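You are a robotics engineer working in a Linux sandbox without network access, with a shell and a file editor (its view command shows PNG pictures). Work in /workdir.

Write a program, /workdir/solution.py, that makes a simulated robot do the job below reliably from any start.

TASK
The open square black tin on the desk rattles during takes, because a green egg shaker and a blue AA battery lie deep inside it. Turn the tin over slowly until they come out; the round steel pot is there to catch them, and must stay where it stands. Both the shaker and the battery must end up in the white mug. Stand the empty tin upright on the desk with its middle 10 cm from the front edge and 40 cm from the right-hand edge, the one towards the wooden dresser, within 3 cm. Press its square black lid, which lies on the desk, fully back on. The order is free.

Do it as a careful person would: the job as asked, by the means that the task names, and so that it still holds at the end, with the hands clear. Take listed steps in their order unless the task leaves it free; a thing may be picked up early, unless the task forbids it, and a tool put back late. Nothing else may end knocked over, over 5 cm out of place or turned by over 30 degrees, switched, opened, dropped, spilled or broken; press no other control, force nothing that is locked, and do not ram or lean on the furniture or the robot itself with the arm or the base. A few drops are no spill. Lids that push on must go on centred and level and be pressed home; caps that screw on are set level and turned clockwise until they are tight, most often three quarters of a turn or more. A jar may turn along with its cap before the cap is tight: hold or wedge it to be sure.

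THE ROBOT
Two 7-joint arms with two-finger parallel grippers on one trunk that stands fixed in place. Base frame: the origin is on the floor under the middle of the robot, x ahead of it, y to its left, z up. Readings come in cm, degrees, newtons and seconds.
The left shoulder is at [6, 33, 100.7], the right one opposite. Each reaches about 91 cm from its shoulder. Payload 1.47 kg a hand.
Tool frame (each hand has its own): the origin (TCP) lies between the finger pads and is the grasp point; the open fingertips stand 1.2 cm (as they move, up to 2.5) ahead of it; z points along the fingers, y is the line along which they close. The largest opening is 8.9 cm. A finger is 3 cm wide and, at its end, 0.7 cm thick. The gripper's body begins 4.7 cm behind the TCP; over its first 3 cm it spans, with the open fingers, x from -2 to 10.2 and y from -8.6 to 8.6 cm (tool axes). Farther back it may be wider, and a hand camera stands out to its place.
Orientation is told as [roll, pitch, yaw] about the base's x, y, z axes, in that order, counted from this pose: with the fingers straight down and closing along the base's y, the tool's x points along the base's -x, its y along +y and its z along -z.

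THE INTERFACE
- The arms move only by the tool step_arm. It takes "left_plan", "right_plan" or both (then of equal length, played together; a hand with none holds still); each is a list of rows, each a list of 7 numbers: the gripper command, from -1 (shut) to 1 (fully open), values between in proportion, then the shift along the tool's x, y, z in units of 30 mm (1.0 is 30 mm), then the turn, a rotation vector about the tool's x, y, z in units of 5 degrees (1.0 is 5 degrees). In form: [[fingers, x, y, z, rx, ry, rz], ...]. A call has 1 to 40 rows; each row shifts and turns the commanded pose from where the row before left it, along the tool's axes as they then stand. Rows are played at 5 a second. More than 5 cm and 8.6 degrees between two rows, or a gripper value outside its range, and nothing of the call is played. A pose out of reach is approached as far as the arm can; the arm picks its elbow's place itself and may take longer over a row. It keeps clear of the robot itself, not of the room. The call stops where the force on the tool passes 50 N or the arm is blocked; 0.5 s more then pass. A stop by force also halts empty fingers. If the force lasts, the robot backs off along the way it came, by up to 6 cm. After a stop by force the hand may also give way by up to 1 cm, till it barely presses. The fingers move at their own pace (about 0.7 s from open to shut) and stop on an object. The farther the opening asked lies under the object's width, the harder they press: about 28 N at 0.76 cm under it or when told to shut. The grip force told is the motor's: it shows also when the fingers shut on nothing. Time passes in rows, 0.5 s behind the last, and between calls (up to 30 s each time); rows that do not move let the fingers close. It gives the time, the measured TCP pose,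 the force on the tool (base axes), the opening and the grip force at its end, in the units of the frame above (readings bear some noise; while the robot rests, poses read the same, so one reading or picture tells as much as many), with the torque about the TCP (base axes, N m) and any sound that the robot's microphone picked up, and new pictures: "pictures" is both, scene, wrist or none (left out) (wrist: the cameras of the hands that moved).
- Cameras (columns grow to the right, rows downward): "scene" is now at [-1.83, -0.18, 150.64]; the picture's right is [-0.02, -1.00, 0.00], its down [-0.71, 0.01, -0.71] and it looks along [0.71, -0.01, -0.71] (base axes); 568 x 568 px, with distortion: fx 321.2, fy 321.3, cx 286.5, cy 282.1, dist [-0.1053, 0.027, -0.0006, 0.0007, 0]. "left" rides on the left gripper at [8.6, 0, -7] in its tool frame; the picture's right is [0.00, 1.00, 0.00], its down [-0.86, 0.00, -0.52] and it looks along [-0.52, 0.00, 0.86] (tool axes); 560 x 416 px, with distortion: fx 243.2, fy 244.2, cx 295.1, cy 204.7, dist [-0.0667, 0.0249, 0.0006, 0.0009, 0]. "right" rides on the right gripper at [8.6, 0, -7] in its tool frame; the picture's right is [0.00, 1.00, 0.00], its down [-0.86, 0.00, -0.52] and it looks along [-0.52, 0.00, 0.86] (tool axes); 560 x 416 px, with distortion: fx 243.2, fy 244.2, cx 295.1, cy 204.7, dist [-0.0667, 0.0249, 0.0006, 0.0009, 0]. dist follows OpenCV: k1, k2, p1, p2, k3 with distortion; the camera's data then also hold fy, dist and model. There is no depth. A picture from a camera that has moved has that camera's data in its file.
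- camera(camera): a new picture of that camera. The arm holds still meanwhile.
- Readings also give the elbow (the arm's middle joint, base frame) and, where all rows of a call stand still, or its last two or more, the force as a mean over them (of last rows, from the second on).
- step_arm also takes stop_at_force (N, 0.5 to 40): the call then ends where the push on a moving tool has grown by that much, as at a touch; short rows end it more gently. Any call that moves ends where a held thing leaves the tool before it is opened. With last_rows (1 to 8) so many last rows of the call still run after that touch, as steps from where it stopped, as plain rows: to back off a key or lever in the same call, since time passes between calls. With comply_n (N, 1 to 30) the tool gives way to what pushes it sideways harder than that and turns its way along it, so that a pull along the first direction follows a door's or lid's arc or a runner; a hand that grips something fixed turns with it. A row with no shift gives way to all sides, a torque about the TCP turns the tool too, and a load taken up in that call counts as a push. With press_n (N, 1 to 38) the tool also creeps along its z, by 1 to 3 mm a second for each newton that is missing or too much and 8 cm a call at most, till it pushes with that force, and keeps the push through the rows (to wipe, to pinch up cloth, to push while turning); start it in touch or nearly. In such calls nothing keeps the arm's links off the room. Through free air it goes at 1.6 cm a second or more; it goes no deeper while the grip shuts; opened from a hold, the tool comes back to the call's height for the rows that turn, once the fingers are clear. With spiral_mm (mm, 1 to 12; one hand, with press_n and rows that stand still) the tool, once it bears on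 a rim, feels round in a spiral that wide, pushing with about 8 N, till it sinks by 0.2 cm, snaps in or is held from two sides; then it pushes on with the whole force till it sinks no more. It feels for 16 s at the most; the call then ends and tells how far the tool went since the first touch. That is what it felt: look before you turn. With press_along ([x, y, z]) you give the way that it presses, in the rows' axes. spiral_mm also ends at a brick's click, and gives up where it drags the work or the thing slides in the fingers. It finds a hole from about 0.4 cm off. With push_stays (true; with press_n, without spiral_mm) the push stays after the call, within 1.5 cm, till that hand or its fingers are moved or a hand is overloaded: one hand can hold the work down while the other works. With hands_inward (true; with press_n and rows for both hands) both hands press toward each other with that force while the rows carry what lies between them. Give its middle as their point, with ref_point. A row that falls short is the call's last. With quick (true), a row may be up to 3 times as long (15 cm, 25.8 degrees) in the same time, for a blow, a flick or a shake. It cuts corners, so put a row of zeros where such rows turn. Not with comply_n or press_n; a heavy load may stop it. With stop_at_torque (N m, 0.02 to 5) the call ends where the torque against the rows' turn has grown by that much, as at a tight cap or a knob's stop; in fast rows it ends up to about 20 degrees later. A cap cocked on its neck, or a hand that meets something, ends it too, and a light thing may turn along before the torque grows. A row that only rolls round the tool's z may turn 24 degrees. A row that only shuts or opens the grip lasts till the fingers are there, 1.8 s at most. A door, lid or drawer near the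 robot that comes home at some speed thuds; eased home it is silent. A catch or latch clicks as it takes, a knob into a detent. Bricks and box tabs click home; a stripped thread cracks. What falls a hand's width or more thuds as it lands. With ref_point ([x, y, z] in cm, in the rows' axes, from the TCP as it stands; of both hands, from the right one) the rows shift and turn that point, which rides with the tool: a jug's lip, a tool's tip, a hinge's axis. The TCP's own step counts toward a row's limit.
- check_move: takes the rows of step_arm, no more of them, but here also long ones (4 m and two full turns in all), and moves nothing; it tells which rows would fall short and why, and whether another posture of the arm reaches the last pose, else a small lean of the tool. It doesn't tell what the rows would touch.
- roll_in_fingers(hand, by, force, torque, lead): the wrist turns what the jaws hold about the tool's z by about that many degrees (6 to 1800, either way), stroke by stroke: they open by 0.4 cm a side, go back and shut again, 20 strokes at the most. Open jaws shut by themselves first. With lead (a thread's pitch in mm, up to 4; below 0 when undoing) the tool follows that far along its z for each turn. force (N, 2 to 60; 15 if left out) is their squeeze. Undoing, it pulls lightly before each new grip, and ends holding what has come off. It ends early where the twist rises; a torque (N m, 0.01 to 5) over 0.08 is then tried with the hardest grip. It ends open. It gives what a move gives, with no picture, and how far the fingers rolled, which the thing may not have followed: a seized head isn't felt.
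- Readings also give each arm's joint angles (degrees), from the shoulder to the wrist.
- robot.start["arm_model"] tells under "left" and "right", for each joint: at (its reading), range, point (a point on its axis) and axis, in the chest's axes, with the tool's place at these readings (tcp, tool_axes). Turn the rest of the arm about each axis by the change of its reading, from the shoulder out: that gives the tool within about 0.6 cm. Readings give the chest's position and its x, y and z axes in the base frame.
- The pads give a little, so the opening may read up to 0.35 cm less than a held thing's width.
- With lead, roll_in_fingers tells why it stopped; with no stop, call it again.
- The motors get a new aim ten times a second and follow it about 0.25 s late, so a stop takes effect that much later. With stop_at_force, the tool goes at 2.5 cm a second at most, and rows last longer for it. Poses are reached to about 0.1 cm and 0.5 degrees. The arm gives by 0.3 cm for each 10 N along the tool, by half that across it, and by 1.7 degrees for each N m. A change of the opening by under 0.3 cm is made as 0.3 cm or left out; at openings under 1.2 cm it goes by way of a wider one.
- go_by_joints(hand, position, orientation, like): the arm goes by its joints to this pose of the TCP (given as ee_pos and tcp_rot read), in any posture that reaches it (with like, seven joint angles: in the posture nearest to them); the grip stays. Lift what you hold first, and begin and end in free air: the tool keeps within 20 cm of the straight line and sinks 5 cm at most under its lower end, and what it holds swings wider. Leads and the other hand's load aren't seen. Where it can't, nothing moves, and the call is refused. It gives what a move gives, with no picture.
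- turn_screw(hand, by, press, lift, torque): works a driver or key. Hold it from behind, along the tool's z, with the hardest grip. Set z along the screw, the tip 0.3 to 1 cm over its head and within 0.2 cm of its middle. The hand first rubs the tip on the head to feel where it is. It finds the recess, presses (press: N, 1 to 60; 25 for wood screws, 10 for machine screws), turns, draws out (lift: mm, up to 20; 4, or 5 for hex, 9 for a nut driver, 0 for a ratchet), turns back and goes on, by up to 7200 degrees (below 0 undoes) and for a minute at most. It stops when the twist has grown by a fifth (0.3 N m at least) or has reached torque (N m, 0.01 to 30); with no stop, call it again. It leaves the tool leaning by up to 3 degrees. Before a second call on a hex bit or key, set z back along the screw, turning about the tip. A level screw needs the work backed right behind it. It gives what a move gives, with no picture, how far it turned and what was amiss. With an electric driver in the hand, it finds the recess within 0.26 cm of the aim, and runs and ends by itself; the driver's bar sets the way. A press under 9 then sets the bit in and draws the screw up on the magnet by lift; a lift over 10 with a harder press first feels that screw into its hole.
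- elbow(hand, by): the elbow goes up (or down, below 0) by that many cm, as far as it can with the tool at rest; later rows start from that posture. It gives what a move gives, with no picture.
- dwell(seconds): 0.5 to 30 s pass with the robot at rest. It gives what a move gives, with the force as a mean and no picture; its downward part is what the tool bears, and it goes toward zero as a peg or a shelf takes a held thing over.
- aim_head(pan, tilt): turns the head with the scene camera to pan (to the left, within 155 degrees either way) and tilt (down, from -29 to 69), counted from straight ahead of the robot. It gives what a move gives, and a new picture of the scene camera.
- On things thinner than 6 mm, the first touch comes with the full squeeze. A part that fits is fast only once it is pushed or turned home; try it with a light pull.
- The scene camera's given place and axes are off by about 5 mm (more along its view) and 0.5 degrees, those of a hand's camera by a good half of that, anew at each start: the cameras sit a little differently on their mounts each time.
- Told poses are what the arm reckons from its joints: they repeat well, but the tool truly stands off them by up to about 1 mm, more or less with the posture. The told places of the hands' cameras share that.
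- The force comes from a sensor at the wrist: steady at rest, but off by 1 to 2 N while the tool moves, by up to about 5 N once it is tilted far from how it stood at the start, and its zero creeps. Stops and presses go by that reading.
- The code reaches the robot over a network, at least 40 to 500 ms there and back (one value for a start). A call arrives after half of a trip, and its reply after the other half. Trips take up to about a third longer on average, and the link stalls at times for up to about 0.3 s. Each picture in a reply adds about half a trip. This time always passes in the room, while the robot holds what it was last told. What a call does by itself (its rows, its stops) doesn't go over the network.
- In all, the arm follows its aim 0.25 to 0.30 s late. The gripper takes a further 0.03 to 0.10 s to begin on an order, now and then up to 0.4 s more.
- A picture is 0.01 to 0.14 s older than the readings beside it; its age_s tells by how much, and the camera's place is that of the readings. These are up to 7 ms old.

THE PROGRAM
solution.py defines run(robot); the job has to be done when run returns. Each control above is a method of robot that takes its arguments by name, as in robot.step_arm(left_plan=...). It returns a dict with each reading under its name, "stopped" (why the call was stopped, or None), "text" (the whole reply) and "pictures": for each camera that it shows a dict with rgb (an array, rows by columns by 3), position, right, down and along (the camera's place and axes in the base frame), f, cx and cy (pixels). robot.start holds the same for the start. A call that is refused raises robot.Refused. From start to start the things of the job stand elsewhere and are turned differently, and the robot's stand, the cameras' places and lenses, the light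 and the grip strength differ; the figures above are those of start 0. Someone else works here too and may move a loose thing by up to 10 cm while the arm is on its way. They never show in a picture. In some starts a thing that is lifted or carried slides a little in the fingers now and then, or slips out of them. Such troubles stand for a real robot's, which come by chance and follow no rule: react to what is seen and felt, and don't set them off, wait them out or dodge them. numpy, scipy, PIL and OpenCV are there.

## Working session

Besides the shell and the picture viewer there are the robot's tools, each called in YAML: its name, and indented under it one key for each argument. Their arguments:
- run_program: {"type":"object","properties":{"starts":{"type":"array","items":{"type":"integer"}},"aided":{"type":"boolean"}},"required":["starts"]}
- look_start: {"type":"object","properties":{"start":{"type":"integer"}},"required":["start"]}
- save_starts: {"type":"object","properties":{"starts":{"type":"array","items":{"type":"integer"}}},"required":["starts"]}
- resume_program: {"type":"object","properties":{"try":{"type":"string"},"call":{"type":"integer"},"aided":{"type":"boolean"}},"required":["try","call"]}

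Start 0 reads:
clock: 0.0
left_ee_pos: [38.18, 8.74, 119.86]
left_tcp_rot: [0.0, 0.0, 0.0]
left_force: [0.0, 0.0, 0.0]
left_wrist_torque: [0.0, 0.0, 0.0]
left_finger_gap: 8.89
left_grasp_force: 0.1
left_joint angles: [35.9, -9.1, 1.0, 88.2, 0.1, 100.9, -143.1]
left_elbow: [6.39, 32.61, 130.51]
right_ee_pos: [33.08, -21.01, 114.49]
right_tcp_rot: [0.1, 0.1, -0.1]
right_force: [0.0, 0.0, 0.0]
right_wrist_torque: [0.0, 0.0, 0.0]
right_finger_gap: 8.89
right_grasp_force: 0.1
right_joint angles: [68.1, -38.8, -26.6, 116.3, -16.4, 99.0, -135.7]
right_elbow: [2.7, -47.5, 126.49]
chest position: [-0.0, 0.01, 100.7]
chest axes: [[1.0, -0.0002, 0.0], [0.0002, 1.0, 0.0], [0.0, 0.0, 1.0]]
head pan, tilt: [-1.2, 45.1]
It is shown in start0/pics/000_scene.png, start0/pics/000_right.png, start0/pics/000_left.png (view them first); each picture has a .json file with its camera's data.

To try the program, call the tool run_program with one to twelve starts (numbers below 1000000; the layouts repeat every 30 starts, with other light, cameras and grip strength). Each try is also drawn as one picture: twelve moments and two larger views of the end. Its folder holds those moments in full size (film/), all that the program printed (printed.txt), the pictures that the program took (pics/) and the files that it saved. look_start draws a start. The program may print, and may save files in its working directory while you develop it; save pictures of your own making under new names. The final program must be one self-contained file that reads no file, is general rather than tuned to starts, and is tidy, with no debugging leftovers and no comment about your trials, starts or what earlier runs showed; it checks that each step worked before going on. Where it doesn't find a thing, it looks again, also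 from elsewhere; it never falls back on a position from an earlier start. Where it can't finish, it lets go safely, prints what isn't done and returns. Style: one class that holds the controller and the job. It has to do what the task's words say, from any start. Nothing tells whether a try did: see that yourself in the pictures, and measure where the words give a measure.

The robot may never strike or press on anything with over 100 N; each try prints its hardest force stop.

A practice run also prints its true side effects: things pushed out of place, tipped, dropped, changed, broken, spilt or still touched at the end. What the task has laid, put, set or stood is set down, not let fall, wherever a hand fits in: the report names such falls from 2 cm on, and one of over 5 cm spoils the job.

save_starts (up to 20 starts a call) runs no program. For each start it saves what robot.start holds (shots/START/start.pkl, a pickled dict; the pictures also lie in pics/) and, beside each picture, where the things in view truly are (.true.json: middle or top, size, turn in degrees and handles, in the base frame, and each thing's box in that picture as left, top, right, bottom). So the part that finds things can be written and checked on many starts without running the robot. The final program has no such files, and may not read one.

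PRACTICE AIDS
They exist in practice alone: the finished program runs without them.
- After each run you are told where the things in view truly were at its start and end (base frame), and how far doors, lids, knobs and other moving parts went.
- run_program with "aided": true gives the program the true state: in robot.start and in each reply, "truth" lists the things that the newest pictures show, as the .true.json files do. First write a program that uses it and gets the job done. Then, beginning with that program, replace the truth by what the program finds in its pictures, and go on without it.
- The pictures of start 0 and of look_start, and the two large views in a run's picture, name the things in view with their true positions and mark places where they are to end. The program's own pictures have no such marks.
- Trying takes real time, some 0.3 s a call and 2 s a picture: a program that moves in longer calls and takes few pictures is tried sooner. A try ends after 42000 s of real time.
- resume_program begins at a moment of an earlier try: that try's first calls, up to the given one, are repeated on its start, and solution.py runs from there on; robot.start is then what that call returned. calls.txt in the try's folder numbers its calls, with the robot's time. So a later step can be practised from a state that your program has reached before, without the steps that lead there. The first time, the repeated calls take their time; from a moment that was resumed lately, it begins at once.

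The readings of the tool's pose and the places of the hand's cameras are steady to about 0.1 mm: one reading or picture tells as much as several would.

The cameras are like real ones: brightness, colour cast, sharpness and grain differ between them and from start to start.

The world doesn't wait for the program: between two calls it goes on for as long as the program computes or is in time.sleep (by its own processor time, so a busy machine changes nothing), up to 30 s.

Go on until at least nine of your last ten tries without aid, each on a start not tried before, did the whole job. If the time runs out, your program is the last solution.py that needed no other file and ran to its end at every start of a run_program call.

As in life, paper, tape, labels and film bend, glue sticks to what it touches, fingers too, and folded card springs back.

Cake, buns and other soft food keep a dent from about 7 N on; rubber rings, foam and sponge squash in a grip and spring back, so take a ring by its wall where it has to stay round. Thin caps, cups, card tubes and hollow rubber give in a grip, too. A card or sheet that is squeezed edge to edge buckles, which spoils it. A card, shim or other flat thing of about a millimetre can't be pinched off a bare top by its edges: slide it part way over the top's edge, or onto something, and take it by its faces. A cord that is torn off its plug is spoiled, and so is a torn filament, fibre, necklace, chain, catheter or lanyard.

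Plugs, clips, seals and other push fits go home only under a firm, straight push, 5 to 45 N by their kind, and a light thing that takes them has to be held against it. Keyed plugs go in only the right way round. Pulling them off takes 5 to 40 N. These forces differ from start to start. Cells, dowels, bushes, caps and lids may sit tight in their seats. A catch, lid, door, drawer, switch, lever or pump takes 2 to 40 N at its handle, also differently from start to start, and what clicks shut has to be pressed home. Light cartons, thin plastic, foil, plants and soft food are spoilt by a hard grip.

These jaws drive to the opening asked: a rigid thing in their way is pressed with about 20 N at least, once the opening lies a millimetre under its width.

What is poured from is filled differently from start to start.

```bash
cd /workdir; ls -laR . | head -50; cat start0/pics/*.json; nproc; free -g; python3 -c "import numpy, scipy, cv2, PIL; print(numpy.__version__, scipy.__version__, cv2.__version__, PIL.__version__)"; pip list 2>/dev/null
```

```text
.:
total 16
drwxr-xr-x  4 agent agent 4096 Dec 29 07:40 .
drwxr-xr-x 22 root  root  4096 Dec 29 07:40 ..
drwxr-xr-x  2 agent agent 4096 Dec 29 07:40 pics
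drwxr-xr-x  3 agent agent 4096 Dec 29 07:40 start0

./pics:
total 8
drwxr-xr-x 2 agent agent 4096 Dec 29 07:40 .
drwxr-xr-x 4 agent agent 4096 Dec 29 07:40 ..

./start0:
total 12
drwxr-xr-x 3 agent agent 4096 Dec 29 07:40 .
drwxr-xr-x 4 agent agent 4096 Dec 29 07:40 ..
drwxr-xr-x 2 agent agent 4096 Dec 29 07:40 pics

./start0/pics:
total 1124
drwxr-xr-x 2 agent agent   4096 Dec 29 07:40 .
drwxr-xr-x 3 agent agent   4096 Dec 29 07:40 ..
-rw-r--r-- 1 agent agent    265 Jan  1  1970 000_left.json
-rw-r--r-- 1 agent agent 338765 Jan  1  1970 000_left.png
-rw-r--r-- 1 agent agent    272 Jan  1  1970 000_right.json
-rw-r--r-- 1 agent agent 370896 Jan  1  1970 000_right.png
-rw-r--r-- 1 agent agent    274 Jan  1  1970 000_scene.json
-rw-r--r-- 1 agent agent 417162 Jan  1  1970 000_scene.png
{"position": [29.6, 8.76, 126.92], "right": [0.0004, 1.0, 0.0002], "down": [0.856, -0.0005, 0.5171], "along": [0.5171, -0.0, -0.856], "f": 243.2, "cx": 295.1, "cy": 204.7, "fy": 244.2, "dist": [-0.0667, 0.0249, 0.0006, 0.0009, 0], "model": "radial", "age_s": 0.021}{"position": [24.38, -21.04, 121.66], "right": [0.0022, 1.0, 0.0005], "down": [0.8566, -0.0022, 0.5161], "along": [0.5161, -0.0006, -0.8566], "f": 243.2, "cx": 295.1, "cy": 204.7, "fy": 244.2, "dist": [-0.0667, 0.0249, 0.0006, 0.0009, 0], "model": "radial", "age_s": 0.04}{"position": [-1.83, -0.18, 150.64], "right": [-0.0211, -0.9998, 0.0], "down": [-0.7082, 0.015, -0.7059], "along": [0.7057, -0.0149, -0.7083], "f": 321.2, "cx": 286.5, "cy": 282.1, "fy": 321.3, "dist": [-0.1053, 0.027, -0.0006, 0.0007, 0], "model": "radial", "age_s": 0.042}2
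               total        used        free      shared  buff/cache   available
Mem:               3           0           3           0           0           3
Swap:              0           0           0
2.3.5 1.16.1 4.12.0 12.3.0
```

View /workdir/start0/pics/000_scene.png

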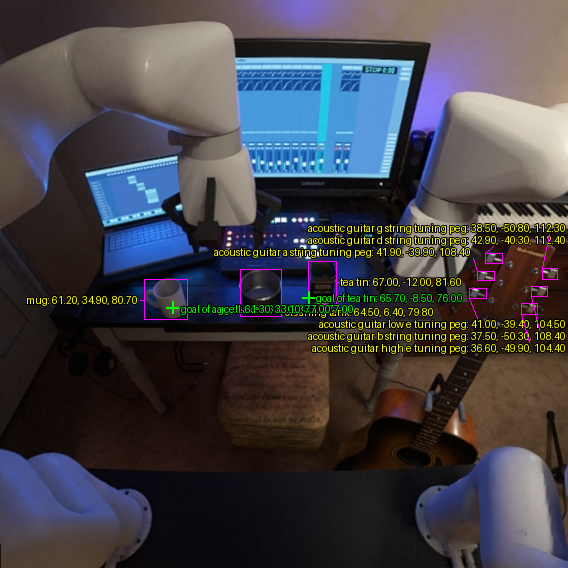

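View /workdir/start0/pics/000_right.png

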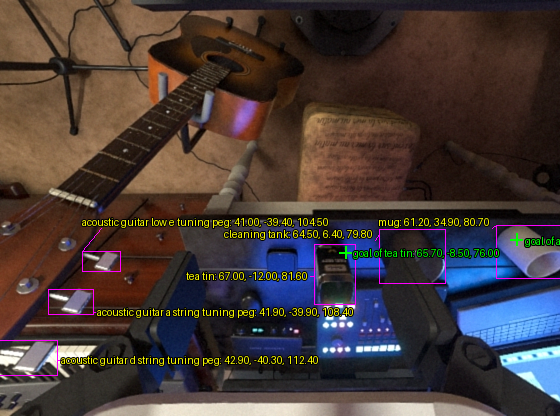

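View /workdir/start0/pics/000_left.png

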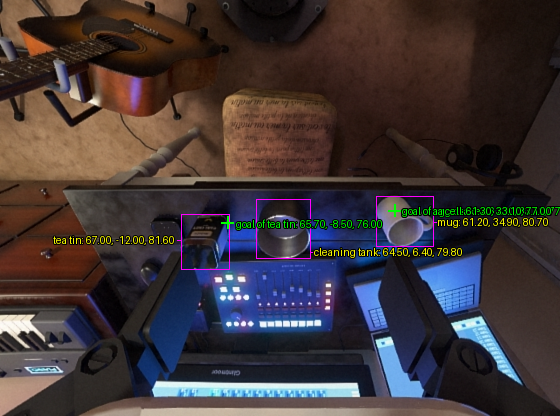

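save_starts:
  starts: [0,1,2,3,4,5,6,7,8,9,10,11,12,13,14,15,16,17,18,19]

```text
shots/0: start.pkl, pics/000_scene.true.json, pics/000_right.true.json, pics/000_left.true.json
shots/1: start.pkl, pics/000_scene.true.json, pics/000_right.true.json, pics/000_left.true.json
shots/2: start.pkl, pics/000_scene.true.json, pics/000_right.true.json, pics/000_left.true.json
shots/3: start.pkl, pics/000_scene.true.json, pics/000_right.true.json, pics/000_left.true.json
shots/4: start.pkl, pics/000_scene.true.json, pics/000_right.true.json, pics/000_left.true.json
shots/5: start.pkl, pics/000_scene.true.json, pics/000_right.true.json, pics/000_left.true.json
shots/6: start.pkl, pics/000_scene.true.json, pics/000_right.true.json, pics/000_left.true.json
shots/7: start.pkl, pics/000_scene.true.json, pics/000_right.true.json, pics/000_left.true.json
shots/8: start.pkl, pics/000_scene.true.json, pics/000_right.true.json, pics/000_left.true.json
shots/9: start.pkl, pics/000_scene.true.json, pics/000_right.true.json, pics/000_left.true.json
shots/10: start.pkl, pics/000_scene.true.json, pics/000_right.true.json, pics/000_left.true.json
shots/11: start.pkl, pics/000_scene.true.json, pics/000_right.true.json, pics/000_left.true.json
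shots/12: start.pkl, pics/000_scene.true.json, pics/000_right.true.json, pics/000_left.true.json
shots/13: start.pkl, pics/000_scene.true.json, pics/000_right.true.json, pics/000_left.true.json
shots/14: start.pkl, pics/000_scene.true.json, pics/000_right.true.json, pics/000_left.true.json
shots/15: start.pkl, pics/000_scene.true.json, pics/000_right.true.json, pics/000_left.true.json
shots/16: start.pkl, pics/000_scene.true.json, pics/000_right.true.json, pics/000_left.true.json
shots/17: start.pkl, pics/000_scene.true.json, pics/000_right.true.json, pics/000_left.true.json
shots/18: start.pkl, pics/000_scene.true.json, pics/000_right.true.json, pics/000_left.true.json
shots/19: start.pkl, pics/000_scene.true.json, pics/000_right.true.json, pics/000_left.true.json
```

```bash
cd /workdir; ls -R shots/0; cat shots/0/pics/000_scene.true.json; echo; cat shots/0/pics/000_right.true.json; echo; python3 -c "
import pickle
d=pickle.load(open('shots/0/start.pkl','rb'))
for k,v in d.items():
    if k=='pictures':
        for c,p in v.items():
            print(c,{a:(b if a!='rgb' else b.shape) for a,b in p.items()})
    else: print(k,repr(v))
"
```

```text
shots/0:
pics
start.pkl

shots/0/pics:
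000_left.json
000_left.png
000_left.true.json
000_right.json
000_right.png
000_right.true.json
000_scene.json
000_scene.png
000_scene.true.json
{"time_s": 0.0, "things": [{"name": "tea tin", "centre": [67.0, -12.0, 81.6], "size": [7.4, 7.4, 11.3], "yaw": -90.0, "tilt": 0, "foot_top_z": [76.0, 87.3], "box": [308, 261, 336, 304]}, {"name": "cleaning tank", "centre": [64.5, 6.4, 79.8], "size": [12.4, 12.3, 7.6], "yaw": -73.0, "tilt": 0, "foot_top_z": [76.0, 83.6], "box": [240, 269, 281, 316]}, {"name": "desk top", "top": [64.5, 8.5, 76.0], "size": [104.0, 14.0], "yaw": -90.0}, {"name": "mug", "centre": [61.2, 34.9, 80.7], "size": [11.6, 7.8, 9.5], "yaw": 92.0, "tilt": 0, "foot_top_z": [76.0, 85.5], "handles": [[61.0, 40.2, 81.5]], "box": [144, 279, 187, 319]}, {"name": "acoustic guitar a string tuning peg", "centre": [41.9, -39.9, 108.4], "handles": [[42.0, -39.8, 108.4]], "moves": "turns", "axis": [0.39, 0.92, 0.01], "pivot": [41.2, -41.7, 108.4], "now": 0.0, "shut_open": [-720.0, 720.0], "box": [477, 271, 494, 280]}, {"name": "acoustic guitar d string tuning peg", "centre": [42.9, -40.3, 112.4], "handles": [[42.9, -40.2, 112.4]], "moves": "turns", "axis": [0.39, 0.92, 0.01], "pivot": [42.1, -42.1, 112.4], "now": 0.0, "shut_open": [-720.0, 720.0], "box": [485, 253, 502, 263]}, {"name": "acoustic guitar low e tuning peg", "centre": [41.0, -39.4, 104.5], "handles": [[41.0, -39.4, 104.5]], "moves": "turns", "axis": [0.39, 0.92, 0.01], "pivot": [40.2, -41.2, 104.5], "now": 0.0, "shut_open": [-720.0, 720.0], "box": [469, 288, 486, 298]}, {"name": "acoustic guitar b string tuning peg", "centre": [37.5, -50.3, 108.4], "handles": [[37.5, -50.4, 108.4]], "moves": "turns", "axis": [-0.39, -0.92, -0.01], "pivot": [38.3, -48.6, 108.4], "now": -0.0, "shut_open": [-720.0, 720.0], "box":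 [531, 286, 547, 296]}, {"name": "acoustic guitar g string tuning peg", "centre": [38.5, -50.8, 112.3], "handles": [[38.5, -50.8, 112.3]], "moves": "turns", "axis": [-0.39, -0.92, -0.01], "pivot": [39.2, -49.0, 112.3], "now": -0.0, "shut_open": [-720.0, 720.0], "box": [542, 268, 557, 279]}, {"name": "acoustic guitar high e tuning peg", "centre": [36.6, -49.9, 104.4], "handles": [[36.6, -50.0, 104.4]], "moves": "turns", "axis": [-0.39, -0.92, -0.01], "pivot": [37.3, -48.1, 104.4], "now": -0.0, "shut_open": [-720.0, 720.0], "box": [521, 303, 537, 314]}]}
{"time_s": 0.0, "things": [{"name": "tea tin", "centre": [67.0, -12.0, 81.6], "size": [7.4, 7.4, 11.3], "yaw": -90.0, "tilt": 0, "foot_top_z": [76.0, 87.3], "box": [314, 244, 355, 304]}, {"name": "cleaning tank", "centre": [64.5, 6.4, 79.8], "size": [12.4, 12.3, 7.6], "yaw": -73.0, "tilt": 0, "foot_top_z": [76.0, 83.6], "box": [379, 229, 445, 283]}, {"name": "desk top", "top": [64.5, 8.5, 76.0], "size": [104.0, 14.0], "yaw": -90.0}, {"name": "mug", "centre": [61.2, 34.9, 80.7], "size": [11.6, 7.8, 9.5], "yaw": 92.0, "tilt": 0, "foot_top_z": [76.0, 85.5], "handles": [[61.0, 40.2, 81.5]], "box": [496, 225, 570, 278]}, {"name": "acoustic guitar a string tuning peg", "centre": [41.9, -39.9, 108.4], "handles": [[42.0, -39.8, 108.4]], "moves": "turns", "axis": [0.39, 0.92, 0.01], "pivot": [41.2, -41.7, 108.4], "now": 0.0, "shut_open": [-720.0, 720.0], "box": [48, 289, 93, 314]}, {"name": "acoustic guitar d string tuning peg", "centre": [42.9, -40.3, 112.4], "handles": [[42.9, -40.2, 112.4]], "moves": "turns", "axis": [0.39, 0.92, 0.01], "pivot": [42.1, -42.1, 112.4], "now": 0.0, "shut_open": [-720.0, 720.0], "box": [-3, 340, 57, 375]}, {"name": "acoustic guitar low e tuning peg", "centre": [41.0, -39.4, 104.5], "handles": [[41.0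, -39.4, 104.5]], "moves": "turns", "axis": [0.39, 0.92, 0.01], "pivot": [40.2, -41.2, 104.5], "now": 0.0, "shut_open": [-720.0, 720.0], "box": [82, 251, 120, 271]}, {"name": "acoustic guitar b string tuning peg", "centre": [37.5, -50.3, 108.4], "handles": [[37.5, -50.4, 108.4]], "moves": "turns", "axis": [-0.39, -0.92, -0.01], "pivot": [38.3, -48.6, 108.4], "now": -0.0, "shut_open": [-720.0, 720.0]}, {"name": "acoustic guitar g string tuning peg", "centre": [38.5, -50.8, 112.3], "handles": [[38.5, -50.8, 112.3]], "moves": "turns", "axis": [-0.39, -0.92, -0.01], "pivot": [39.2, -49.0, 112.3], "now": -0.0, "shut_open": [-720.0, 720.0]}, {"name": "acoustic guitar high e tuning peg", "centre": [36.6, -49.9, 104.4], "handles": [[36.6, -50.0, 104.4]], "moves": "turns", "axis": [-0.39, -0.92, -0.01], "pivot": [37.3, -48.1, 104.4], "now": -0.0, "shut_open": [-720.0, 720.0]}]}
stopped None
text 'clock: 0.0\nleft_ee_pos: [38.18, 8.74, 119.86]\nleft_tcp_rot: [0.0, 0.0, 0.0]\nleft_force: [0.0, 0.0, 0.0]\nleft_wrist_torque: [0.0, 0.0, 0.0]\nleft_finger_gap: 8.89\nleft_grasp_force: 0.1\nleft_joint angles: [35.9, -9.1, 1.0, 88.2, 0.1, 100.9, -143.1]\nleft_elbow: [6.39, 32.61, 130.51]\nright_ee_pos: [33.08, -21.01, 114.49]\nright_tcp_rot: [0.1, 0.1, -0.1]\nright_force: [0.0, 0.0, 0.0]\nright_wrist_torque: [0.0, 0.0, 0.0]\nright_finger_gap: 8.89\nright_grasp_force: 0.1\nright_joint angles: [68.1, -38.8, -26.6, 116.3, -16.4, 99.0, -135.7]\nright_elbow: [2.7, -47.5, 126.49]\nchest position: [-0.0, 0.01, 100.7]\nchest axes: [[1.0, -0.0002, 0.0], [0.0002, 1.0, 0.0], [0.0, 0.0, 1.0]]\nhead pan, tilt: [-1.2, 45.1]'
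clock 0.0
left_ee_pos [38.18, 8.74, 119.86]
left_tcp_rot [0.0, 0.0, 0.0]
left_force [0.0, 0.0, 0.0]
left_wrist_torque [0.0, 0.0, 0.0]
left_finger_gap 8.89
left_grasp_force 0.1
left_joint angles [35.9, -9.1, 1.0, 88.2, 0.1, 100.9, -143.1]
left_elbow [6.39, 32.61, 130.51]
right_ee_pos [33.08, -21.01, 114.49]
right_tcp_rot [0.1, 0.1, -0.1]
right_force [0.0, 0.0, 0.0]
right_wrist_torque [0.0, 0.0, 0.0]
right_finger_gap 8.89
right_grasp_force 0.1
right_joint angles [68.1, -38.8, -26.6, 116.3, -16.4, 99.0, -135.7]
right_elbow [2.7, -47.5, 126.49]
chest position [-0.0, 0.01, 100.7]
chest axes [[1.0, -0.0002, 0.0], [0.0002, 1.0, 0.0], [0.0, 0.0, 1.0]]
head pan, tilt [-1.2, 45.1]
scene {'position': array([ -1.83,  -0.18, 150.64]), 'right': array([-0.0211, -0.9998,  0.    ]), 'down': array([-0.7082,  0.015 , -0.7059]), 'along': array([ 0.7057, -0.0149, -0.7083]), 'f': 321.2, 'cx': 286.5, 'cy': 282.1, 'fy': 321.3, 'dist': array([-0.1053,  0.027 , -0.0006,  0.0007,  0.    ]), 'model': 'radial', 'age_s': 0.042, 'rgb': (568, 568, 3)}
right {'position': array([ 24.38, -21.04, 121.66]), 'right': array([2.2e-03, 1.0e+00, 5.0e-04]), 'down': array([ 0.8566, -0.0022,  0.5161]), 'along': array([ 5.161e-01, -6.000e-04, -8.566e-01]), 'f': 243.2, 'cx': 295.1, 'cy': 204.7, 'fy': 244.2, 'dist': array([-0.0667,  0.0249,  0.0006,  0.0009,  0.    ]), 'model': 'radial', 'age_s': 0.04, 'rgb': (416, 560, 3)}
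left {'position': array([ 29.6 ,   8.76, 126.92]), 'right': array([4.e-04, 1.e+00, 2.e-04]), 'down': array([ 8.560e-01, -5.000e-04,  5.171e-01]), 'along': array([ 0.5171, -0.    , -0.856 ]), 'f': 243.2, 'cx': 295.1, 'cy': 204.7, 'fy': 244.2, 'dist': array([-0.0667,  0.0249,  0.0006,  0.0009,  0.    ]), 'model': 'radial', 'age_s': 0.021, 'rgb': (416, 560, 3)}
arm_model {'left': {'at': [35.85, -9.11, 0.99, 88.22, 0.13, 100.92, -143.12], 'range': [[-175.0, 175.0], [-116.0, 118.0], [-175.0, 175.0], [-3.0, 181.0], [-175.0, 175.0], [-95.0, 178.0], [-175.0, 175.0]], 'point': [[6.0, 33.0, 0.0], [6.0, 33.0, 0.0], [2.24, 35.72, 28.93], [6.39, 32.61, 29.76], [32.11, 13.3, 43.84], [32.11, 13.3, 43.84], [38.19, 8.74, 34.14]], 'axis': [[0.0, 0.0, -1.0], [0.5857, 0.8105, 0.0], [0.1283, -0.0927, -0.9874], [0.5994, 0.8004, 0.0027], [-0.7857, 0.589, -0.189], [0.5998, 0.8002, 0.0005], [0.0001, -0.0007, 1.0]], 'slides': [False, False, False, False, False, False, False], 'tcp': [38.19, 8.75, 19.16], 'tool_axes': [[-1.0, -0.0005, 0.0001], [-0.0005, 1.0, 0.0007], [-0.0001, 0.0007, -1.0]]}, 'right': {'at': [68.15, -38.82, -26.58, 116.34, -16.39, 99.03, -135.7], 'range': [[-175.0, 175.0], [-116.0, 118.0], [-175.0, 175.0], [-3.0, 181.0], [-175.0, 175.0], [-95.0, 178.0], [-175.0, 175.0]], 'point': [[6.0, -33.0, 0.0], [6.0, -33.0, 0.0], [-0.84, -50.05, 22.83], [2.71, -47.53, 25.77], [27.66, -26.34, 38.48], [27.66, -26.34, 38.48], [33.09, -21.03, 28.78]], 'axis': [[0.0, 0.0, 1.0], [-0.9282, 0.3722, 0.0], [-0.2333, -0.5818, 0.7791], [-0.7003, 0.6565, 0.2805], [0.7082, 0.6884, 0.1567], [-0.6973, 0.7168, 0.0018], [-0.0015, 0.0011, -1.0]], 'slides': [False, False, False, False, False, False, False], 'tcp': [33.07, -21.01, 13.8], 'tool_axes': [[-1.0, 0.0017, 0.0015], [0.0017, 1.0, 0.0011], [-0.0015, 0.0011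, -1.0]]}}
```

save_starts:
  starts: [20,21,22,23,24,25,26,27,28,29]

```text
shots/20: start.pkl, pics/000_scene.true.json, pics/000_right.true.json, pics/000_left.true.json
shots/21: start.pkl, pics/000_scene.true.json, pics/000_right.true.json, pics/000_left.true.json
shots/22: start.pkl, pics/000_scene.true.json, pics/000_right.true.json, pics/000_left.true.json
shots/23: start.pkl, pics/000_scene.true.json, pics/000_right.true.json, pics/000_left.true.json
shots/24: start.pkl, pics/000_scene.true.json, pics/000_right.true.json, pics/000_left.true.json
shots/25: start.pkl, pics/000_scene.true.json, pics/000_right.true.json, pics/000_left.true.json
shots/26: start.pkl, pics/000_scene.true.json, pics/000_right.true.json, pics/000_left.true.json
shots/27: start.pkl, pics/000_scene.true.json, pics/000_right.true.json, pics/000_left.true.json
shots/28: start.pkl, pics/000_scene.true.json, pics/000_right.true.json, pics/000_left.true.json
shots/29: start.pkl, pics/000_scene.true.json, pics/000_right.true.json, pics/000_left.true.json
```

```bash
cd /workdir; python3 -c "
import json,pickle
for s in range(30):
    T={}
    for c in ['scene','left','right']:
        for t in json.load(open(f'shots/{s}/pics/000_{c}.true.json'))['things']:
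            if 'peg' in t['name'] and 'low e' not in t['name']: continue
            T[t['name']]=t
    d=pickle.load(open(f'shots/{s}/start.pkl','rb'))
    print(s, d['left_ee_pos'], d['right_ee_pos'], d['head pan, tilt'], d['chest position'])
    for n,t in T.items():
        print('    ',n,t.get('centre',t.get('top')),t.get('size'),t.get('yaw'),t.get('handles',''))
"
```

```text
0 [38.18, 8.74, 119.86] [33.08, -21.01, 114.49] [-1.2, 45.1] [-0.0, 0.01, 100.7]
     tea tin [67.0, -12.0, 81.6] [7.4, 7.4, 11.3] -90.0 
     cleaning tank [64.5, 6.4, 79.8] [12.4, 12.3, 7.6] -73.0 
     desk top [64.5, 8.5, 76.0] [104.0, 14.0] -90.0 
     mug [61.2, 34.9, 80.7] [11.6, 7.8, 9.5] 92.0 [[61.0, 40.2, 81.5]]
     acoustic guitar low e tuning peg [41.0, -39.4, 104.5] None None [[41.0, -39.4, 104.5]]
1 [37.98, 9.17, 111.31] [38.8, -25.18, 111.98] [3.5, 52.6] [-0.0, -0.01, 100.69]
     tea tin [72.0, -12.0, 81.6] [7.4, 7.4, 11.3] -90.0 
     cleaning tank [72.1, 10.7, 79.8] [12.4, 12.3, 7.6] 95.0 
     desk top [69.5, 8.5, 76.0] [104.0, 14.0] -90.0 
     mug [67.3, 27.8, 80.7] [11.6, 7.8, 9.5] 85.0 [[67.8, 33.1, 81.5]]
     acoustic guitar low e tuning peg [46.0, -39.4, 104.5] None None [[46.0, -39.4, 104.5]]
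2 [37.9, 9.84, 114.81] [32.66, -21.57, 121.45] [4.1, 48.2] [-0.0, 0.01, 100.7]
     tea tin [67.0, -17.0, 81.6] [7.4, 7.4, 11.3] -90.0 
     cleaning tank [64.1, 4.2, 79.8] [12.4, 12.3, 7.6] 92.0 
     desk top [64.5, 3.5, 76.0] [104.0, 14.0] -90.0 
     mug [60.8, 23.2, 80.7] [11.6, 7.8, 9.5] -121.0 [[58.0, 18.6, 81.5]]
     acoustic guitar low e tuning peg [41.0, -44.4, 104.5] None None [[41.0, -44.4, 104.5]]
3 [36.12, 15.16, 117.87] [35.74, -16.23, 119.57] [-1.7, 39.7] [0.01, -0.01, 100.71]
     tea tin [72.0, -12.0, 81.6] [7.4, 7.4, 11.3] -90.0 
     cleaning tank [66.8, 8.7, 79.8] [12.4, 12.3, 7.6] 111.0 
     desk top [69.5, 8.5, 76.0] [104.0, 14.0] -90.0 
     mug [66.7, 25.6, 80.7] [11.6, 7.8, 9.5] -91.0 [[66.6, 20.2, 81.5]]
     acoustic guitar low e tuning peg [46.0, -39.4, 104.5] None None [[46.0, -39.4, 104.5]]
4 [35.8, 15.88, 120.59] [37.45, -11.42, 110.8] [4.5, 35.9] [-0.01, 0.0, 100.69]
     tea tin [67.0, -7.0, 81.6] [7.4, 7.4, 11.3] -90.0 
     cleaning tank [63.7, 12.2, 79.8] [12.4, 12.3, 7.6] -106.0 
     desk top [64.5, 13.5, 76.0] [104.0, 14.0] -90.0 
     mug [61.2, 40.7, 80.7] [11.6, 7.8, 9.5] -69.0 [[63.1, 35.7, 81.5]]
     acoustic guitar low e tuning peg [41.0, -34.4, 104.5] None None [[41.0, -34.4, 104.5]]
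5 [35.15, 17.42, 112.63] [44.35, -22.79, 110.84] [6.7, 51.9] [0.01, -0.01, 100.7]
     tea tin [67.0, -7.0, 81.6] [7.4, 7.4, 11.3] -90.0 
     cleaning tank [64.0, 11.2, 79.8] [12.4, 12.3, 7.6] -25.0 
     mug [61.7, 34.2, 80.7] [11.6, 7.8, 9.5] -100.0 [[60.7, 29.0, 81.5]]
     acoustic guitar low e tuning peg [41.0, -34.4, 104.5] None None [[41.0, -34.4, 104.5]]
     lid [68.0, -19.0, 76.9] [8.2, 8.2, 1.8] -90.0 
6 [37.17, 12.43, 111.61] [35.3, -16.94, 120.8] [-4.7, 43.4] [-0.01, -0.01, 100.71]
     tea tin [72.0, -12.0, 81.6] [7.4, 7.4, 11.3] -90.0 
     cleaning tank [69.2, 4.0, 79.8] [12.4, 12.3, 7.6] -163.0 
     mug [66.5, 18.7, 80.7] [11.6, 7.8, 9.5] 9.0 [[71.8, 19.5, 81.5]]
     acoustic guitar low e tuning peg [46.0, -39.4, 104.5] None None [[46.0, -39.4, 104.5]]
7 [36.68, 13.82, 120.68] [34.77, -18.0, 120.79] [0.9, 32.6] [-0.0, -0.0, 100.7]
     tea tin [72.0, -7.0, 81.6] [7.4, 7.4, 11.3] -90.0 
     cleaning tank [69.1, 13.0, 79.8] [12.4, 12.3, 7.6] 23.0 
     desk top [69.5, 13.5, 76.0] [104.0, 14.0] -90.0 
     mug [66.2, 29.7, 80.7] [11.6, 7.8, 9.5] 105.0 [[64.8, 34.9, 81.5]]
     acoustic guitar low e tuning peg [46.0, -34.4, 104.5] None None [[46.0, -34.4, 104.5]]
8 [36.45, 14.27, 111.35] [35.34, -16.86, 115.92] [0.1, 39.2] [0.01, 0.01, 100.71]
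     tea tin [62.0, -12.0, 81.6] [7.4, 7.4, 11.3] -90.0 
     cleaning tank [57.6, 10.2, 79.8] [12.4, 12.3, 7.6] 169.0 
     desk top [59.5, 8.5, 76.0] [104.0, 14.0] -90.0 
     mug [59.0, 25.2, 80.7] [11.6, 7.8, 9.5] -90.0 [[59.0, 19.8, 81.5]]
     acoustic guitar low e tuning peg [36.0, -39.4, 104.5] None None [[36.0, -39.4, 104.5]]
9 [36.49, 14.29, 116.22] [33.67, -20.05, 121.64] [-3.5, 53.4] [-0.03, 0.01, 100.69]
     tea tin [67.0, -12.0, 81.6] [7.4, 7.4, 11.3] -90.0 
     cleaning tank [62.0, 11.0, 79.8] [12.4, 12.3, 7.6] -93.0 
     desk top [64.5, 8.5, 76.0] [104.0, 14.0] -90.0 
     mug [61.1, 25.2, 80.7] [11.6, 7.8, 9.5] -3.0 [[66.4, 24.9, 81.5]]
     acoustic guitar low e tuning peg [41.0, -39.4, 104.5] None None [[41.0, -39.4, 104.5]]
10 [41.52, 20.38, 113.52] [34.39, -18.82, 114.95] [1.8, 44.4] [-0.0, 0.01, 100.7]
     tea tin [72.0, -7.0, 81.6] [7.4, 7.4, 11.3] -90.0 
     cleaning tank [67.7, 11.6, 79.8] [12.4, 12.3, 7.6] -65.0 
     desk top [69.5, 13.5, 76.0] [104.0, 14.0] -90.0 
     mug [69.0, 30.2, 80.7] [11.6, 7.8, 9.5] -90.0 [[69.0, 24.8, 81.5]]
     acoustic guitar low e tuning peg [46.0, -34.4, 104.5] None None [[46.0, -34.4, 104.5]]
11 [36.41, 14.37, 111.58] [36.25, -14.82, 114.96] [1.2, 51.3] [-0.0, 0.01, 100.71]
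     tea tin [67.0, -12.0, 81.6] [7.4, 7.4, 11.3] -90.0 
     cleaning tank [63.0, 13.3, 79.8] [12.4, 12.3, 7.6] 28.0 
     desk top [64.5, 8.5, 76.0] [104.0, 14.0] -90.0 
     mug [61.9, 41.0, 80.7] [11.6, 7.8, 9.5] -72.0 [[63.5, 35.9, 81.5]]
     acoustic guitar low e tuning peg [41.0, -39.4, 104.5] None None [[41.0, -39.4, 104.5]]
12 [35.98, 15.2, 111.41] [34.58, -18.53, 121.19] [4.3, 49.3] [-0.0, 0.0, 100.7]
     tea tin [72.0, -7.0, 81.6] [7.4, 7.4, 11.3] -90.0 
     cleaning tank [65.9, 11.9, 79.8] [12.4, 12.3, 7.6] 179.0 
     desk top [69.5, 13.5, 76.0] [104.0, 14.0] -90.0 
     mug [65.9, 34.4, 80.7] [11.6, 7.8, 9.5] -176.0 [[60.6, 34.0, 81.5]]
     acoustic guitar low e tuning peg [46.0, -34.4, 104.5] None None [[46.0, -34.4, 104.5]]
13 [36.23, 14.87, 119.64] [36.13, -15.02, 111.62] [0.6, 47.9] [-0.01, -0.01, 100.71]
     tea tin [67.0, -12.0, 81.6] [7.4, 7.4, 11.3] -90.0 
     cleaning tank [63.6, 8.4, 79.8] [12.4, 12.3, 7.6] 167.0 
     desk top [64.5, 8.5, 76.0] [104.0, 14.0] -90.0 
     mug [61.0, 36.9, 80.7] [11.6, 7.8, 9.5] 158.0 [[56.1, 38.9, 81.5]]
     acoustic guitar low e tuning peg [41.0, -39.4, 104.5] None None [[41.0, -39.4, 104.5]]
14 [34.65, 18.31, 114.69] [36.72, -13.5, 116.6] [4.4, 34.7] [0.02, 0.0, 100.7]
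     tea tin [72.0, -7.0, 81.6] [7.4, 7.4, 11.3] -90.0 
     cleaning tank [70.8, 11.4, 79.8] [12.4, 12.3, 7.6] 90.0 
     mug [66.4, 37.7, 80.7] [11.6, 7.8, 9.5] -122.0 [[63.6, 33.1, 81.5]]
     acoustic guitar low e tuning peg [46.0, -34.4, 104.5] None None [[46.0, -34.4, 104.5]]
15 [35.31, 16.91, 120.91] [35.93, -15.6, 115.85] [5.2, 55.4] [-0.01, 0.0, 100.68]
     tea tin [67.0, -7.0, 81.6] [7.4, 7.4, 11.3] -90.0 
     cleaning tank [63.6, 14.7, 79.8] [12.4, 12.3, 7.6] 171.0 
     desk top [64.5, 13.5, 76.0] [104.0, 14.0] -90.0 
     mug [59.7, 40.4, 80.7] [11.6, 7.8, 9.5] -81.0 [[60.5, 35.1, 81.5]]
     acoustic guitar low e tuning peg [41.0, -34.4, 104.5] None None [[41.0, -34.4, 104.5]]
16 [38.52, 6.87, 114.89] [34.46, -18.47, 116.37] [1.3, 41.4] [-0.0, 0.01, 100.71]
     tea tin [67.0, -17.0, 81.6] [7.4, 7.4, 11.3] -90.0 
     cleaning tank [63.9, 1.2, 79.8] [12.4, 12.3, 7.6] -158.0 
     desk top [64.5, 3.5, 76.0] [104.0, 14.0] -90.0 
     mug [61.9, 36.6, 80.7] [11.6, 7.8, 9.5] 94.0 [[61.5, 41.9, 81.5]]
     acoustic guitar low e tuning peg [41.0, -44.4, 104.5] None None [[41.0, -44.4, 104.5]]
17 [31.78, 4.21, 116.32] [33.65, -20.02, 116.1] [1.1, 51.8] [-0.0, 0.0, 100.7]
     tea tin [67.0, -17.0, 81.6] [7.4, 7.4, 11.3] -90.0 
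     cleaning tank [62.0, 2.6, 79.8] [12.4, 12.3, 7.6] 164.0 
     desk top [64.5, 3.5, 76.0] [104.0, 14.0] -90.0 
     mug [60.4, 20.5, 80.7] [11.6, 7.8, 9.5] 79.0 [[61.4, 25.8, 81.5]]
     acoustic guitar low e tuning peg [41.0, -44.4, 104.5] None None [[41.0, -44.4, 104.5]]
18 [36.78, 13.48, 116.62] [34.42, -18.72, 113.03] [-9.0, 38.0] [-0.01, -0.01, 100.7]
     tea tin [72.0, -12.0, 81.6] [7.4, 7.4, 11.3] -90.0 
     cleaning tank [69.5, 7.7, 79.8] [12.4, 12.3, 7.6] 151.0 
     mug [69.0, 25.2, 80.7] [11.6, 7.8, 9.5] -90.0 [[69.0, 19.8, 81.5]]
     acoustic guitar low e tuning peg [46.0, -39.4, 104.5] None None [[46.0, -39.4, 104.5]]
19 [36.92, 13.12, 117.91] [34.45, -18.58, 121.59] [-3.8, 46.4] [0.0, -0.01, 100.69]
     tea tin [62.0, -12.0, 81.6] [7.4, 7.4, 11.3] -90.0 
     cleaning tank [55.9, 2.7, 79.8] [12.4, 12.3, 7.6] -89.0 
     desk top [59.5, 8.5, 76.0] [104.0, 14.0] -90.0 
     mug [56.2, 25.4, 80.7] [11.6, 7.8, 9.5] 103.0 [[54.9, 30.6, 81.5]]
     acoustic guitar low e tuning peg [36.0, -39.4, 104.5] None None [[36.0, -39.4, 104.5]]
20 [37.24, 12.24, 119.02] [34.68, -18.3, 119.24] [-4.3, 52.8] [-0.01, 0.02, 100.68]
     tea tin [67.0, -12.0, 81.6] [7.4, 7.4, 11.3] -90.0 
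     cleaning tank [66.9, 11.4, 79.8] [12.4, 12.3, 7.6] -179.0 
     desk top [64.5, 8.5, 76.0] [104.0, 14.0] -90.0 
     mug [64.0, 25.2, 80.7] [11.6, 7.8, 9.5] -90.0 [[64.0, 19.8, 81.5]]
     acoustic guitar low e tuning peg [41.0, -39.4, 104.5] None None [[41.0, -39.4, 104.5]]
21 [37.83, 10.08, 114.43] [35.95, -15.58, 120.35] [4.3, 34.4] [0.01, 0.0, 100.72]
     tea tin [67.0, -12.0, 81.6] [7.4, 7.4, 11.3] -90.0 
     cleaning tank [64.0, 11.3, 79.8] [12.4, 12.3, 7.6] -95.0 
     mug [61.5, 30.2, 80.7] [11.6, 7.8, 9.5] -98.0 [[60.7, 24.9, 81.5]]
     acoustic guitar low e tuning peg [41.0, -39.4, 104.5] None None [[41.0, -39.4, 104.5]]
22 [36.26, 14.81, 120.4] [35.71, -16.06, 116.3] [1.5, 41.9] [0.01, 0.0, 100.69]
     tea tin [62.0, -12.0, 81.6] [7.4, 7.4, 11.3] -90.0 
     cleaning tank [56.5, 7.8, 79.8] [12.4, 12.3, 7.6] 92.0 
     desk top [59.5, 8.5, 76.0] [104.0, 14.0] -90.0 
     mug [56.0, 35.7, 80.7] [11.6, 7.8, 9.5] -17.0 [[61.2, 34.1, 81.5]]
     acoustic guitar low e tuning peg [36.0, -39.4, 104.5] None None [[36.0, -39.4, 104.5]]
23 [37.13, 12.39, 112.27] [35.0, -17.59, 120.88] [4.7, 50.3] [0.01, -0.01, 100.72]
     tea tin [72.0, -7.0, 81.6] [7.4, 7.4, 11.3] -90.0 
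     cleaning tank [67.6, 13.6, 79.8] [12.4, 12.3, 7.6] -80.0 
     desk top [69.5, 13.5, 76.0] [104.0, 14.0] -90.0 
     mug [67.3, 29.7, 80.7] [11.6, 7.8, 9.5] 101.0 [[66.2, 35.0, 81.5]]
     acoustic guitar low e tuning peg [46.0, -34.4, 104.5] None None [[46.0, -34.4, 104.5]]
24 [36.97, 12.84, 114.59] [34.42, -18.65, 113.9] [-1.7, 58.3] [-0.02, 0.01, 100.69]
     tea tin [67.0, -17.0, 81.6] [7.4, 7.4, 11.3] -90.0 
     cleaning tank [62.1, 3.0, 79.8] [12.4, 12.3, 7.6] 166.0 
     desk top [64.5, 3.5, 76.0] [104.0, 14.0] -90.0 
     mug [62.7, 23.5, 80.7] [11.6, 7.8, 9.5] -93.0 [[62.4, 18.1, 81.5]]
     acoustic guitar low e tuning peg [41.0, -44.4, 104.5] None None [[41.0, -44.4, 104.5]]
25 [37.37, 11.87, 113.15] [36.71, -13.78, 114.43] [0.5, 46.3] [0.0, -0.0, 100.7]
     tea tin [67.0, -7.0, 81.6] [7.4, 7.4, 11.3] -90.0 
     cleaning tank [61.1, 14.1, 79.8] [12.4, 12.3, 7.6] 11.0 
     desk top [64.5, 13.5, 76.0] [104.0, 14.0] -90.0 
     mug [60.8, 28.3, 80.7] [11.6, 7.8, 9.5] -6.0 [[66.1, 27.7, 81.5]]
     acoustic guitar low e tuning peg [41.0, -34.4, 104.5] None None [[41.0, -34.4, 104.5]]
26 [38.25, 8.4, 119.69] [34.21, -19.15, 111.14] [-4.6, 50.1] [0.02, -0.01, 100.7]
     tea tin [62.0, -12.0, 81.6] [7.4, 7.4, 11.3] -90.0 
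     cleaning tank [57.4, 6.9, 79.8] [12.4, 12.3, 7.6] -134.0 
     desk top [59.5, 8.5, 76.0] [104.0, 14.0] -90.0 
     mug [56.2, 25.4, 80.7] [11.6, 7.8, 9.5] 117.0 [[53.8, 30.2, 81.5]]
     acoustic guitar low e tuning peg [36.0, -39.4, 104.5] None None [[36.0, -39.4, 104.5]]
     lid [63.0, -24.0, 76.9] [8.2, 8.2, 1.8] -90.0 
27 [38.01, 9.66, 118.83] [34.91, -17.65, 113.47] [-2.9, 55.5] [0.01, 0.01, 100.7]
     tea tin [67.0, -12.0, 81.6] [7.4, 7.4, 11.3] -90.0 
     cleaning tank [62.6, 8.3, 79.8] [12.4, 12.3, 7.6] -54.0 
     desk top [64.5, 8.5, 76.0] [104.0, 14.0] -90.0 
     mug [60.4, 33.8, 80.7] [11.6, 7.8, 9.5] 87.0 [[60.6, 39.1, 81.5]]
     acoustic guitar low e tuning peg [41.0, -39.4, 104.5] None None [[41.0, -39.4, 104.5]]
28 [36.99, 12.86, 120.17] [36.77, -13.49, 119.84] [-0.1, 37.8] [0.03, 0.01, 100.69]
     tea tin [67.0, -7.0, 81.6] [7.4, 7.4, 11.3] -90.0 
     cleaning tank [62.1, 12.0, 79.8] [12.4, 12.3, 7.6] 114.0 
     desk top [64.5, 13.5, 76.0] [104.0, 14.0] -90.0 
     mug [60.9, 33.2, 80.7] [11.6, 7.8, 9.5] 7.0 [[66.2, 33.9, 81.5]]
     acoustic guitar low e tuning peg [41.0, -34.4, 104.5] None None [[41.0, -34.4, 104.5]]
29 [36.58, 14.06, 114.08] [32.98, -21.11, 113.8] [1.9, 43.5] [0.0, -0.01, 100.71]
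     tea tin [62.0, -12.0, 81.6] [7.4, 7.4, 11.3] -90.0 
     cleaning tank [57.2, 6.1, 79.8] [12.4, 12.3, 7.6] -104.0 
     desk top [59.5, 8.5, 76.0] [104.0, 14.0] -90.0 
     mug [56.3, 38.5, 80.7] [11.6, 7.8, 9.5] -78.0 [[57.4, 33.3, 81.5]]
     acoustic guitar low e tuning peg [36.0, -39.4, 104.5] None None [[36.0, -39.4, 104.5]]
```

```bash
cd /workdir; mkdir -p tmp; python3 -c "
from PIL import Image
for k in range(3):
    W=Image.new('RGB',(568*3,400*3))
    for i in range(9):
        s=k*9+i
        im=Image.open(f'shots/{s}/pics/000_scene.png').crop((84,150,484,432)).resize((568,400),Image.LANCZOS)
        W.paste(im,((i%3)*568,(i//3)*400))
    W.save(f'tmp/m{k}.png')
"
```

```text
(no output)
```

View /workdir/tmp/m0.png

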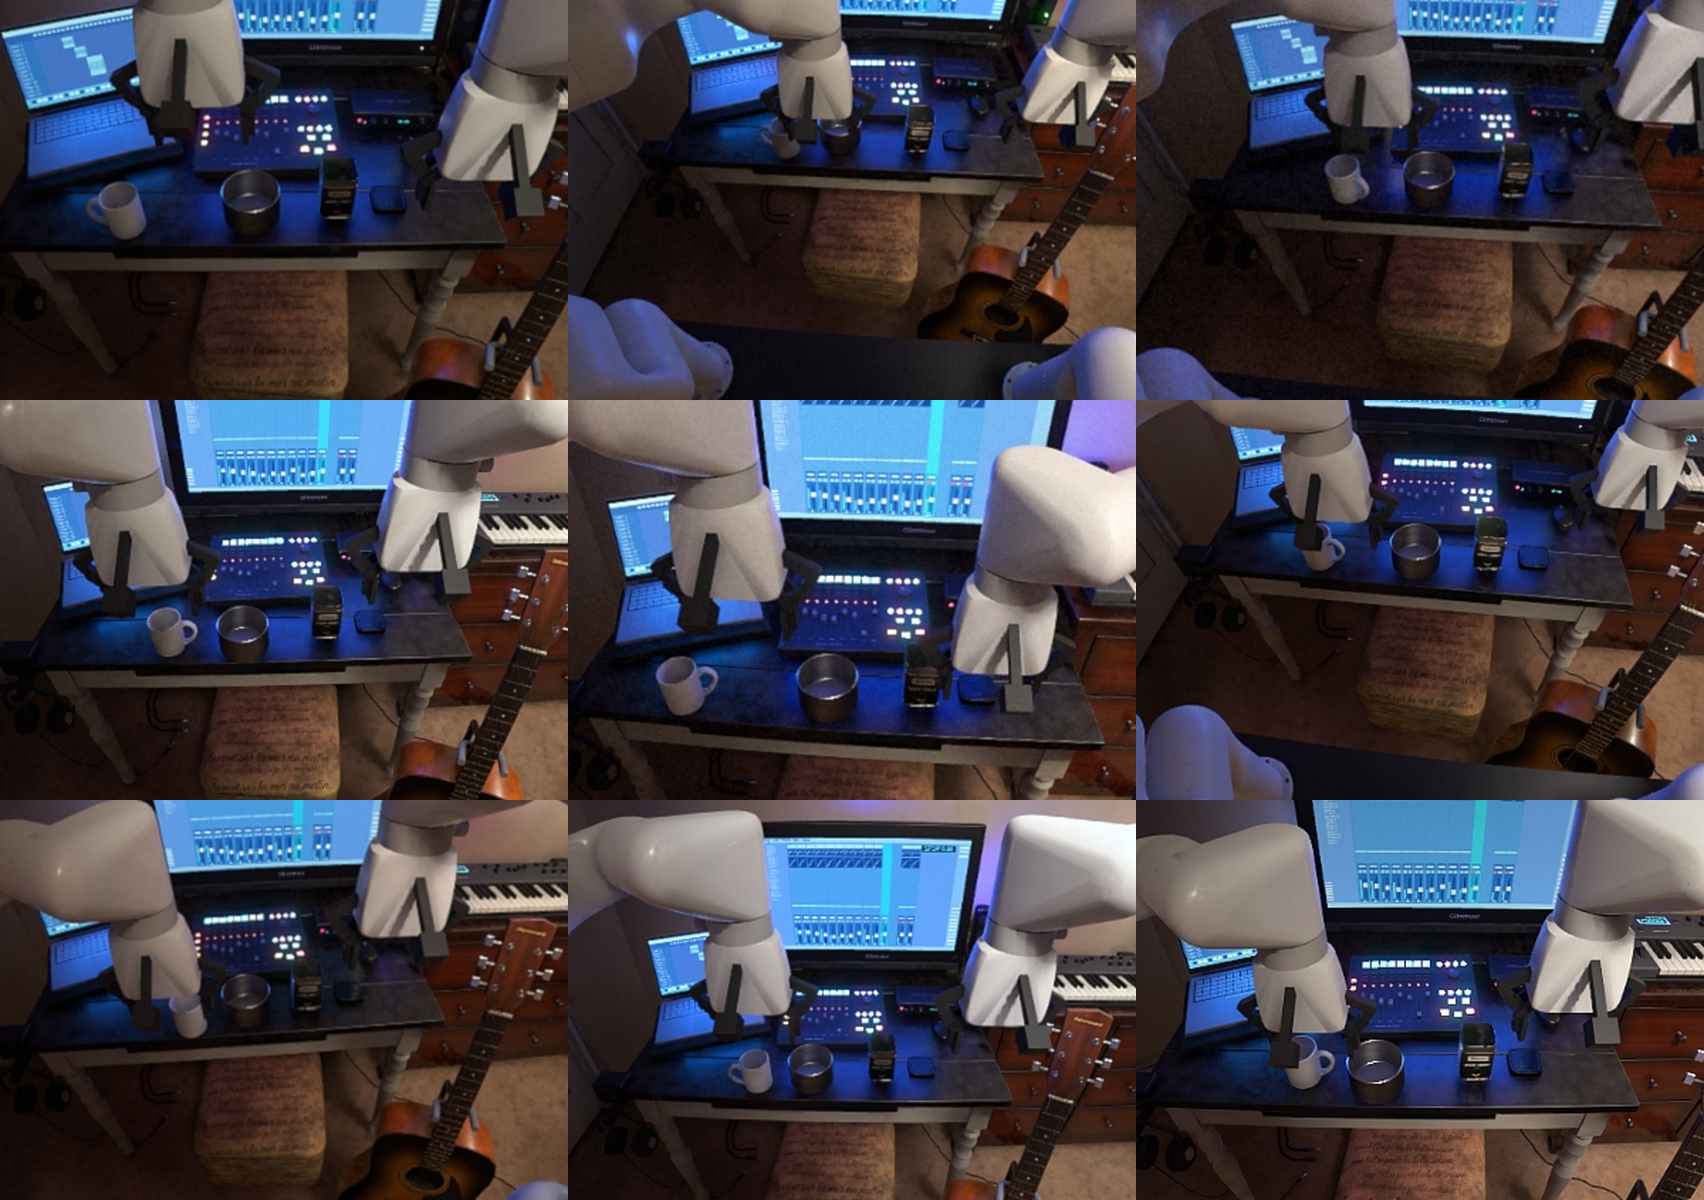

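```bash
cd /workdir; python3 -c "
from PIL import Image
import numpy as np
def g(im,gam=0.55):
    a=np.asarray(im.convert('RGB'))/255.
    return Image.fromarray((a**gam*255).astype('uint8'))
g(Image.open('shots/7/pics/000_scene.png')).resize((1400,1400),Image.LANCZOS).save('tmp/a.png')
g(Image.open('shots/8/pics/000_right.png')).resize((1400,1040),Image.LANCZOS).save('tmp/b.png')
g(Image.open('shots/8/pics/000_left.png')).resize((1400,1040),Image.LANCZOS).save('tmp/c.png')
"
```

```text
(no output)
```

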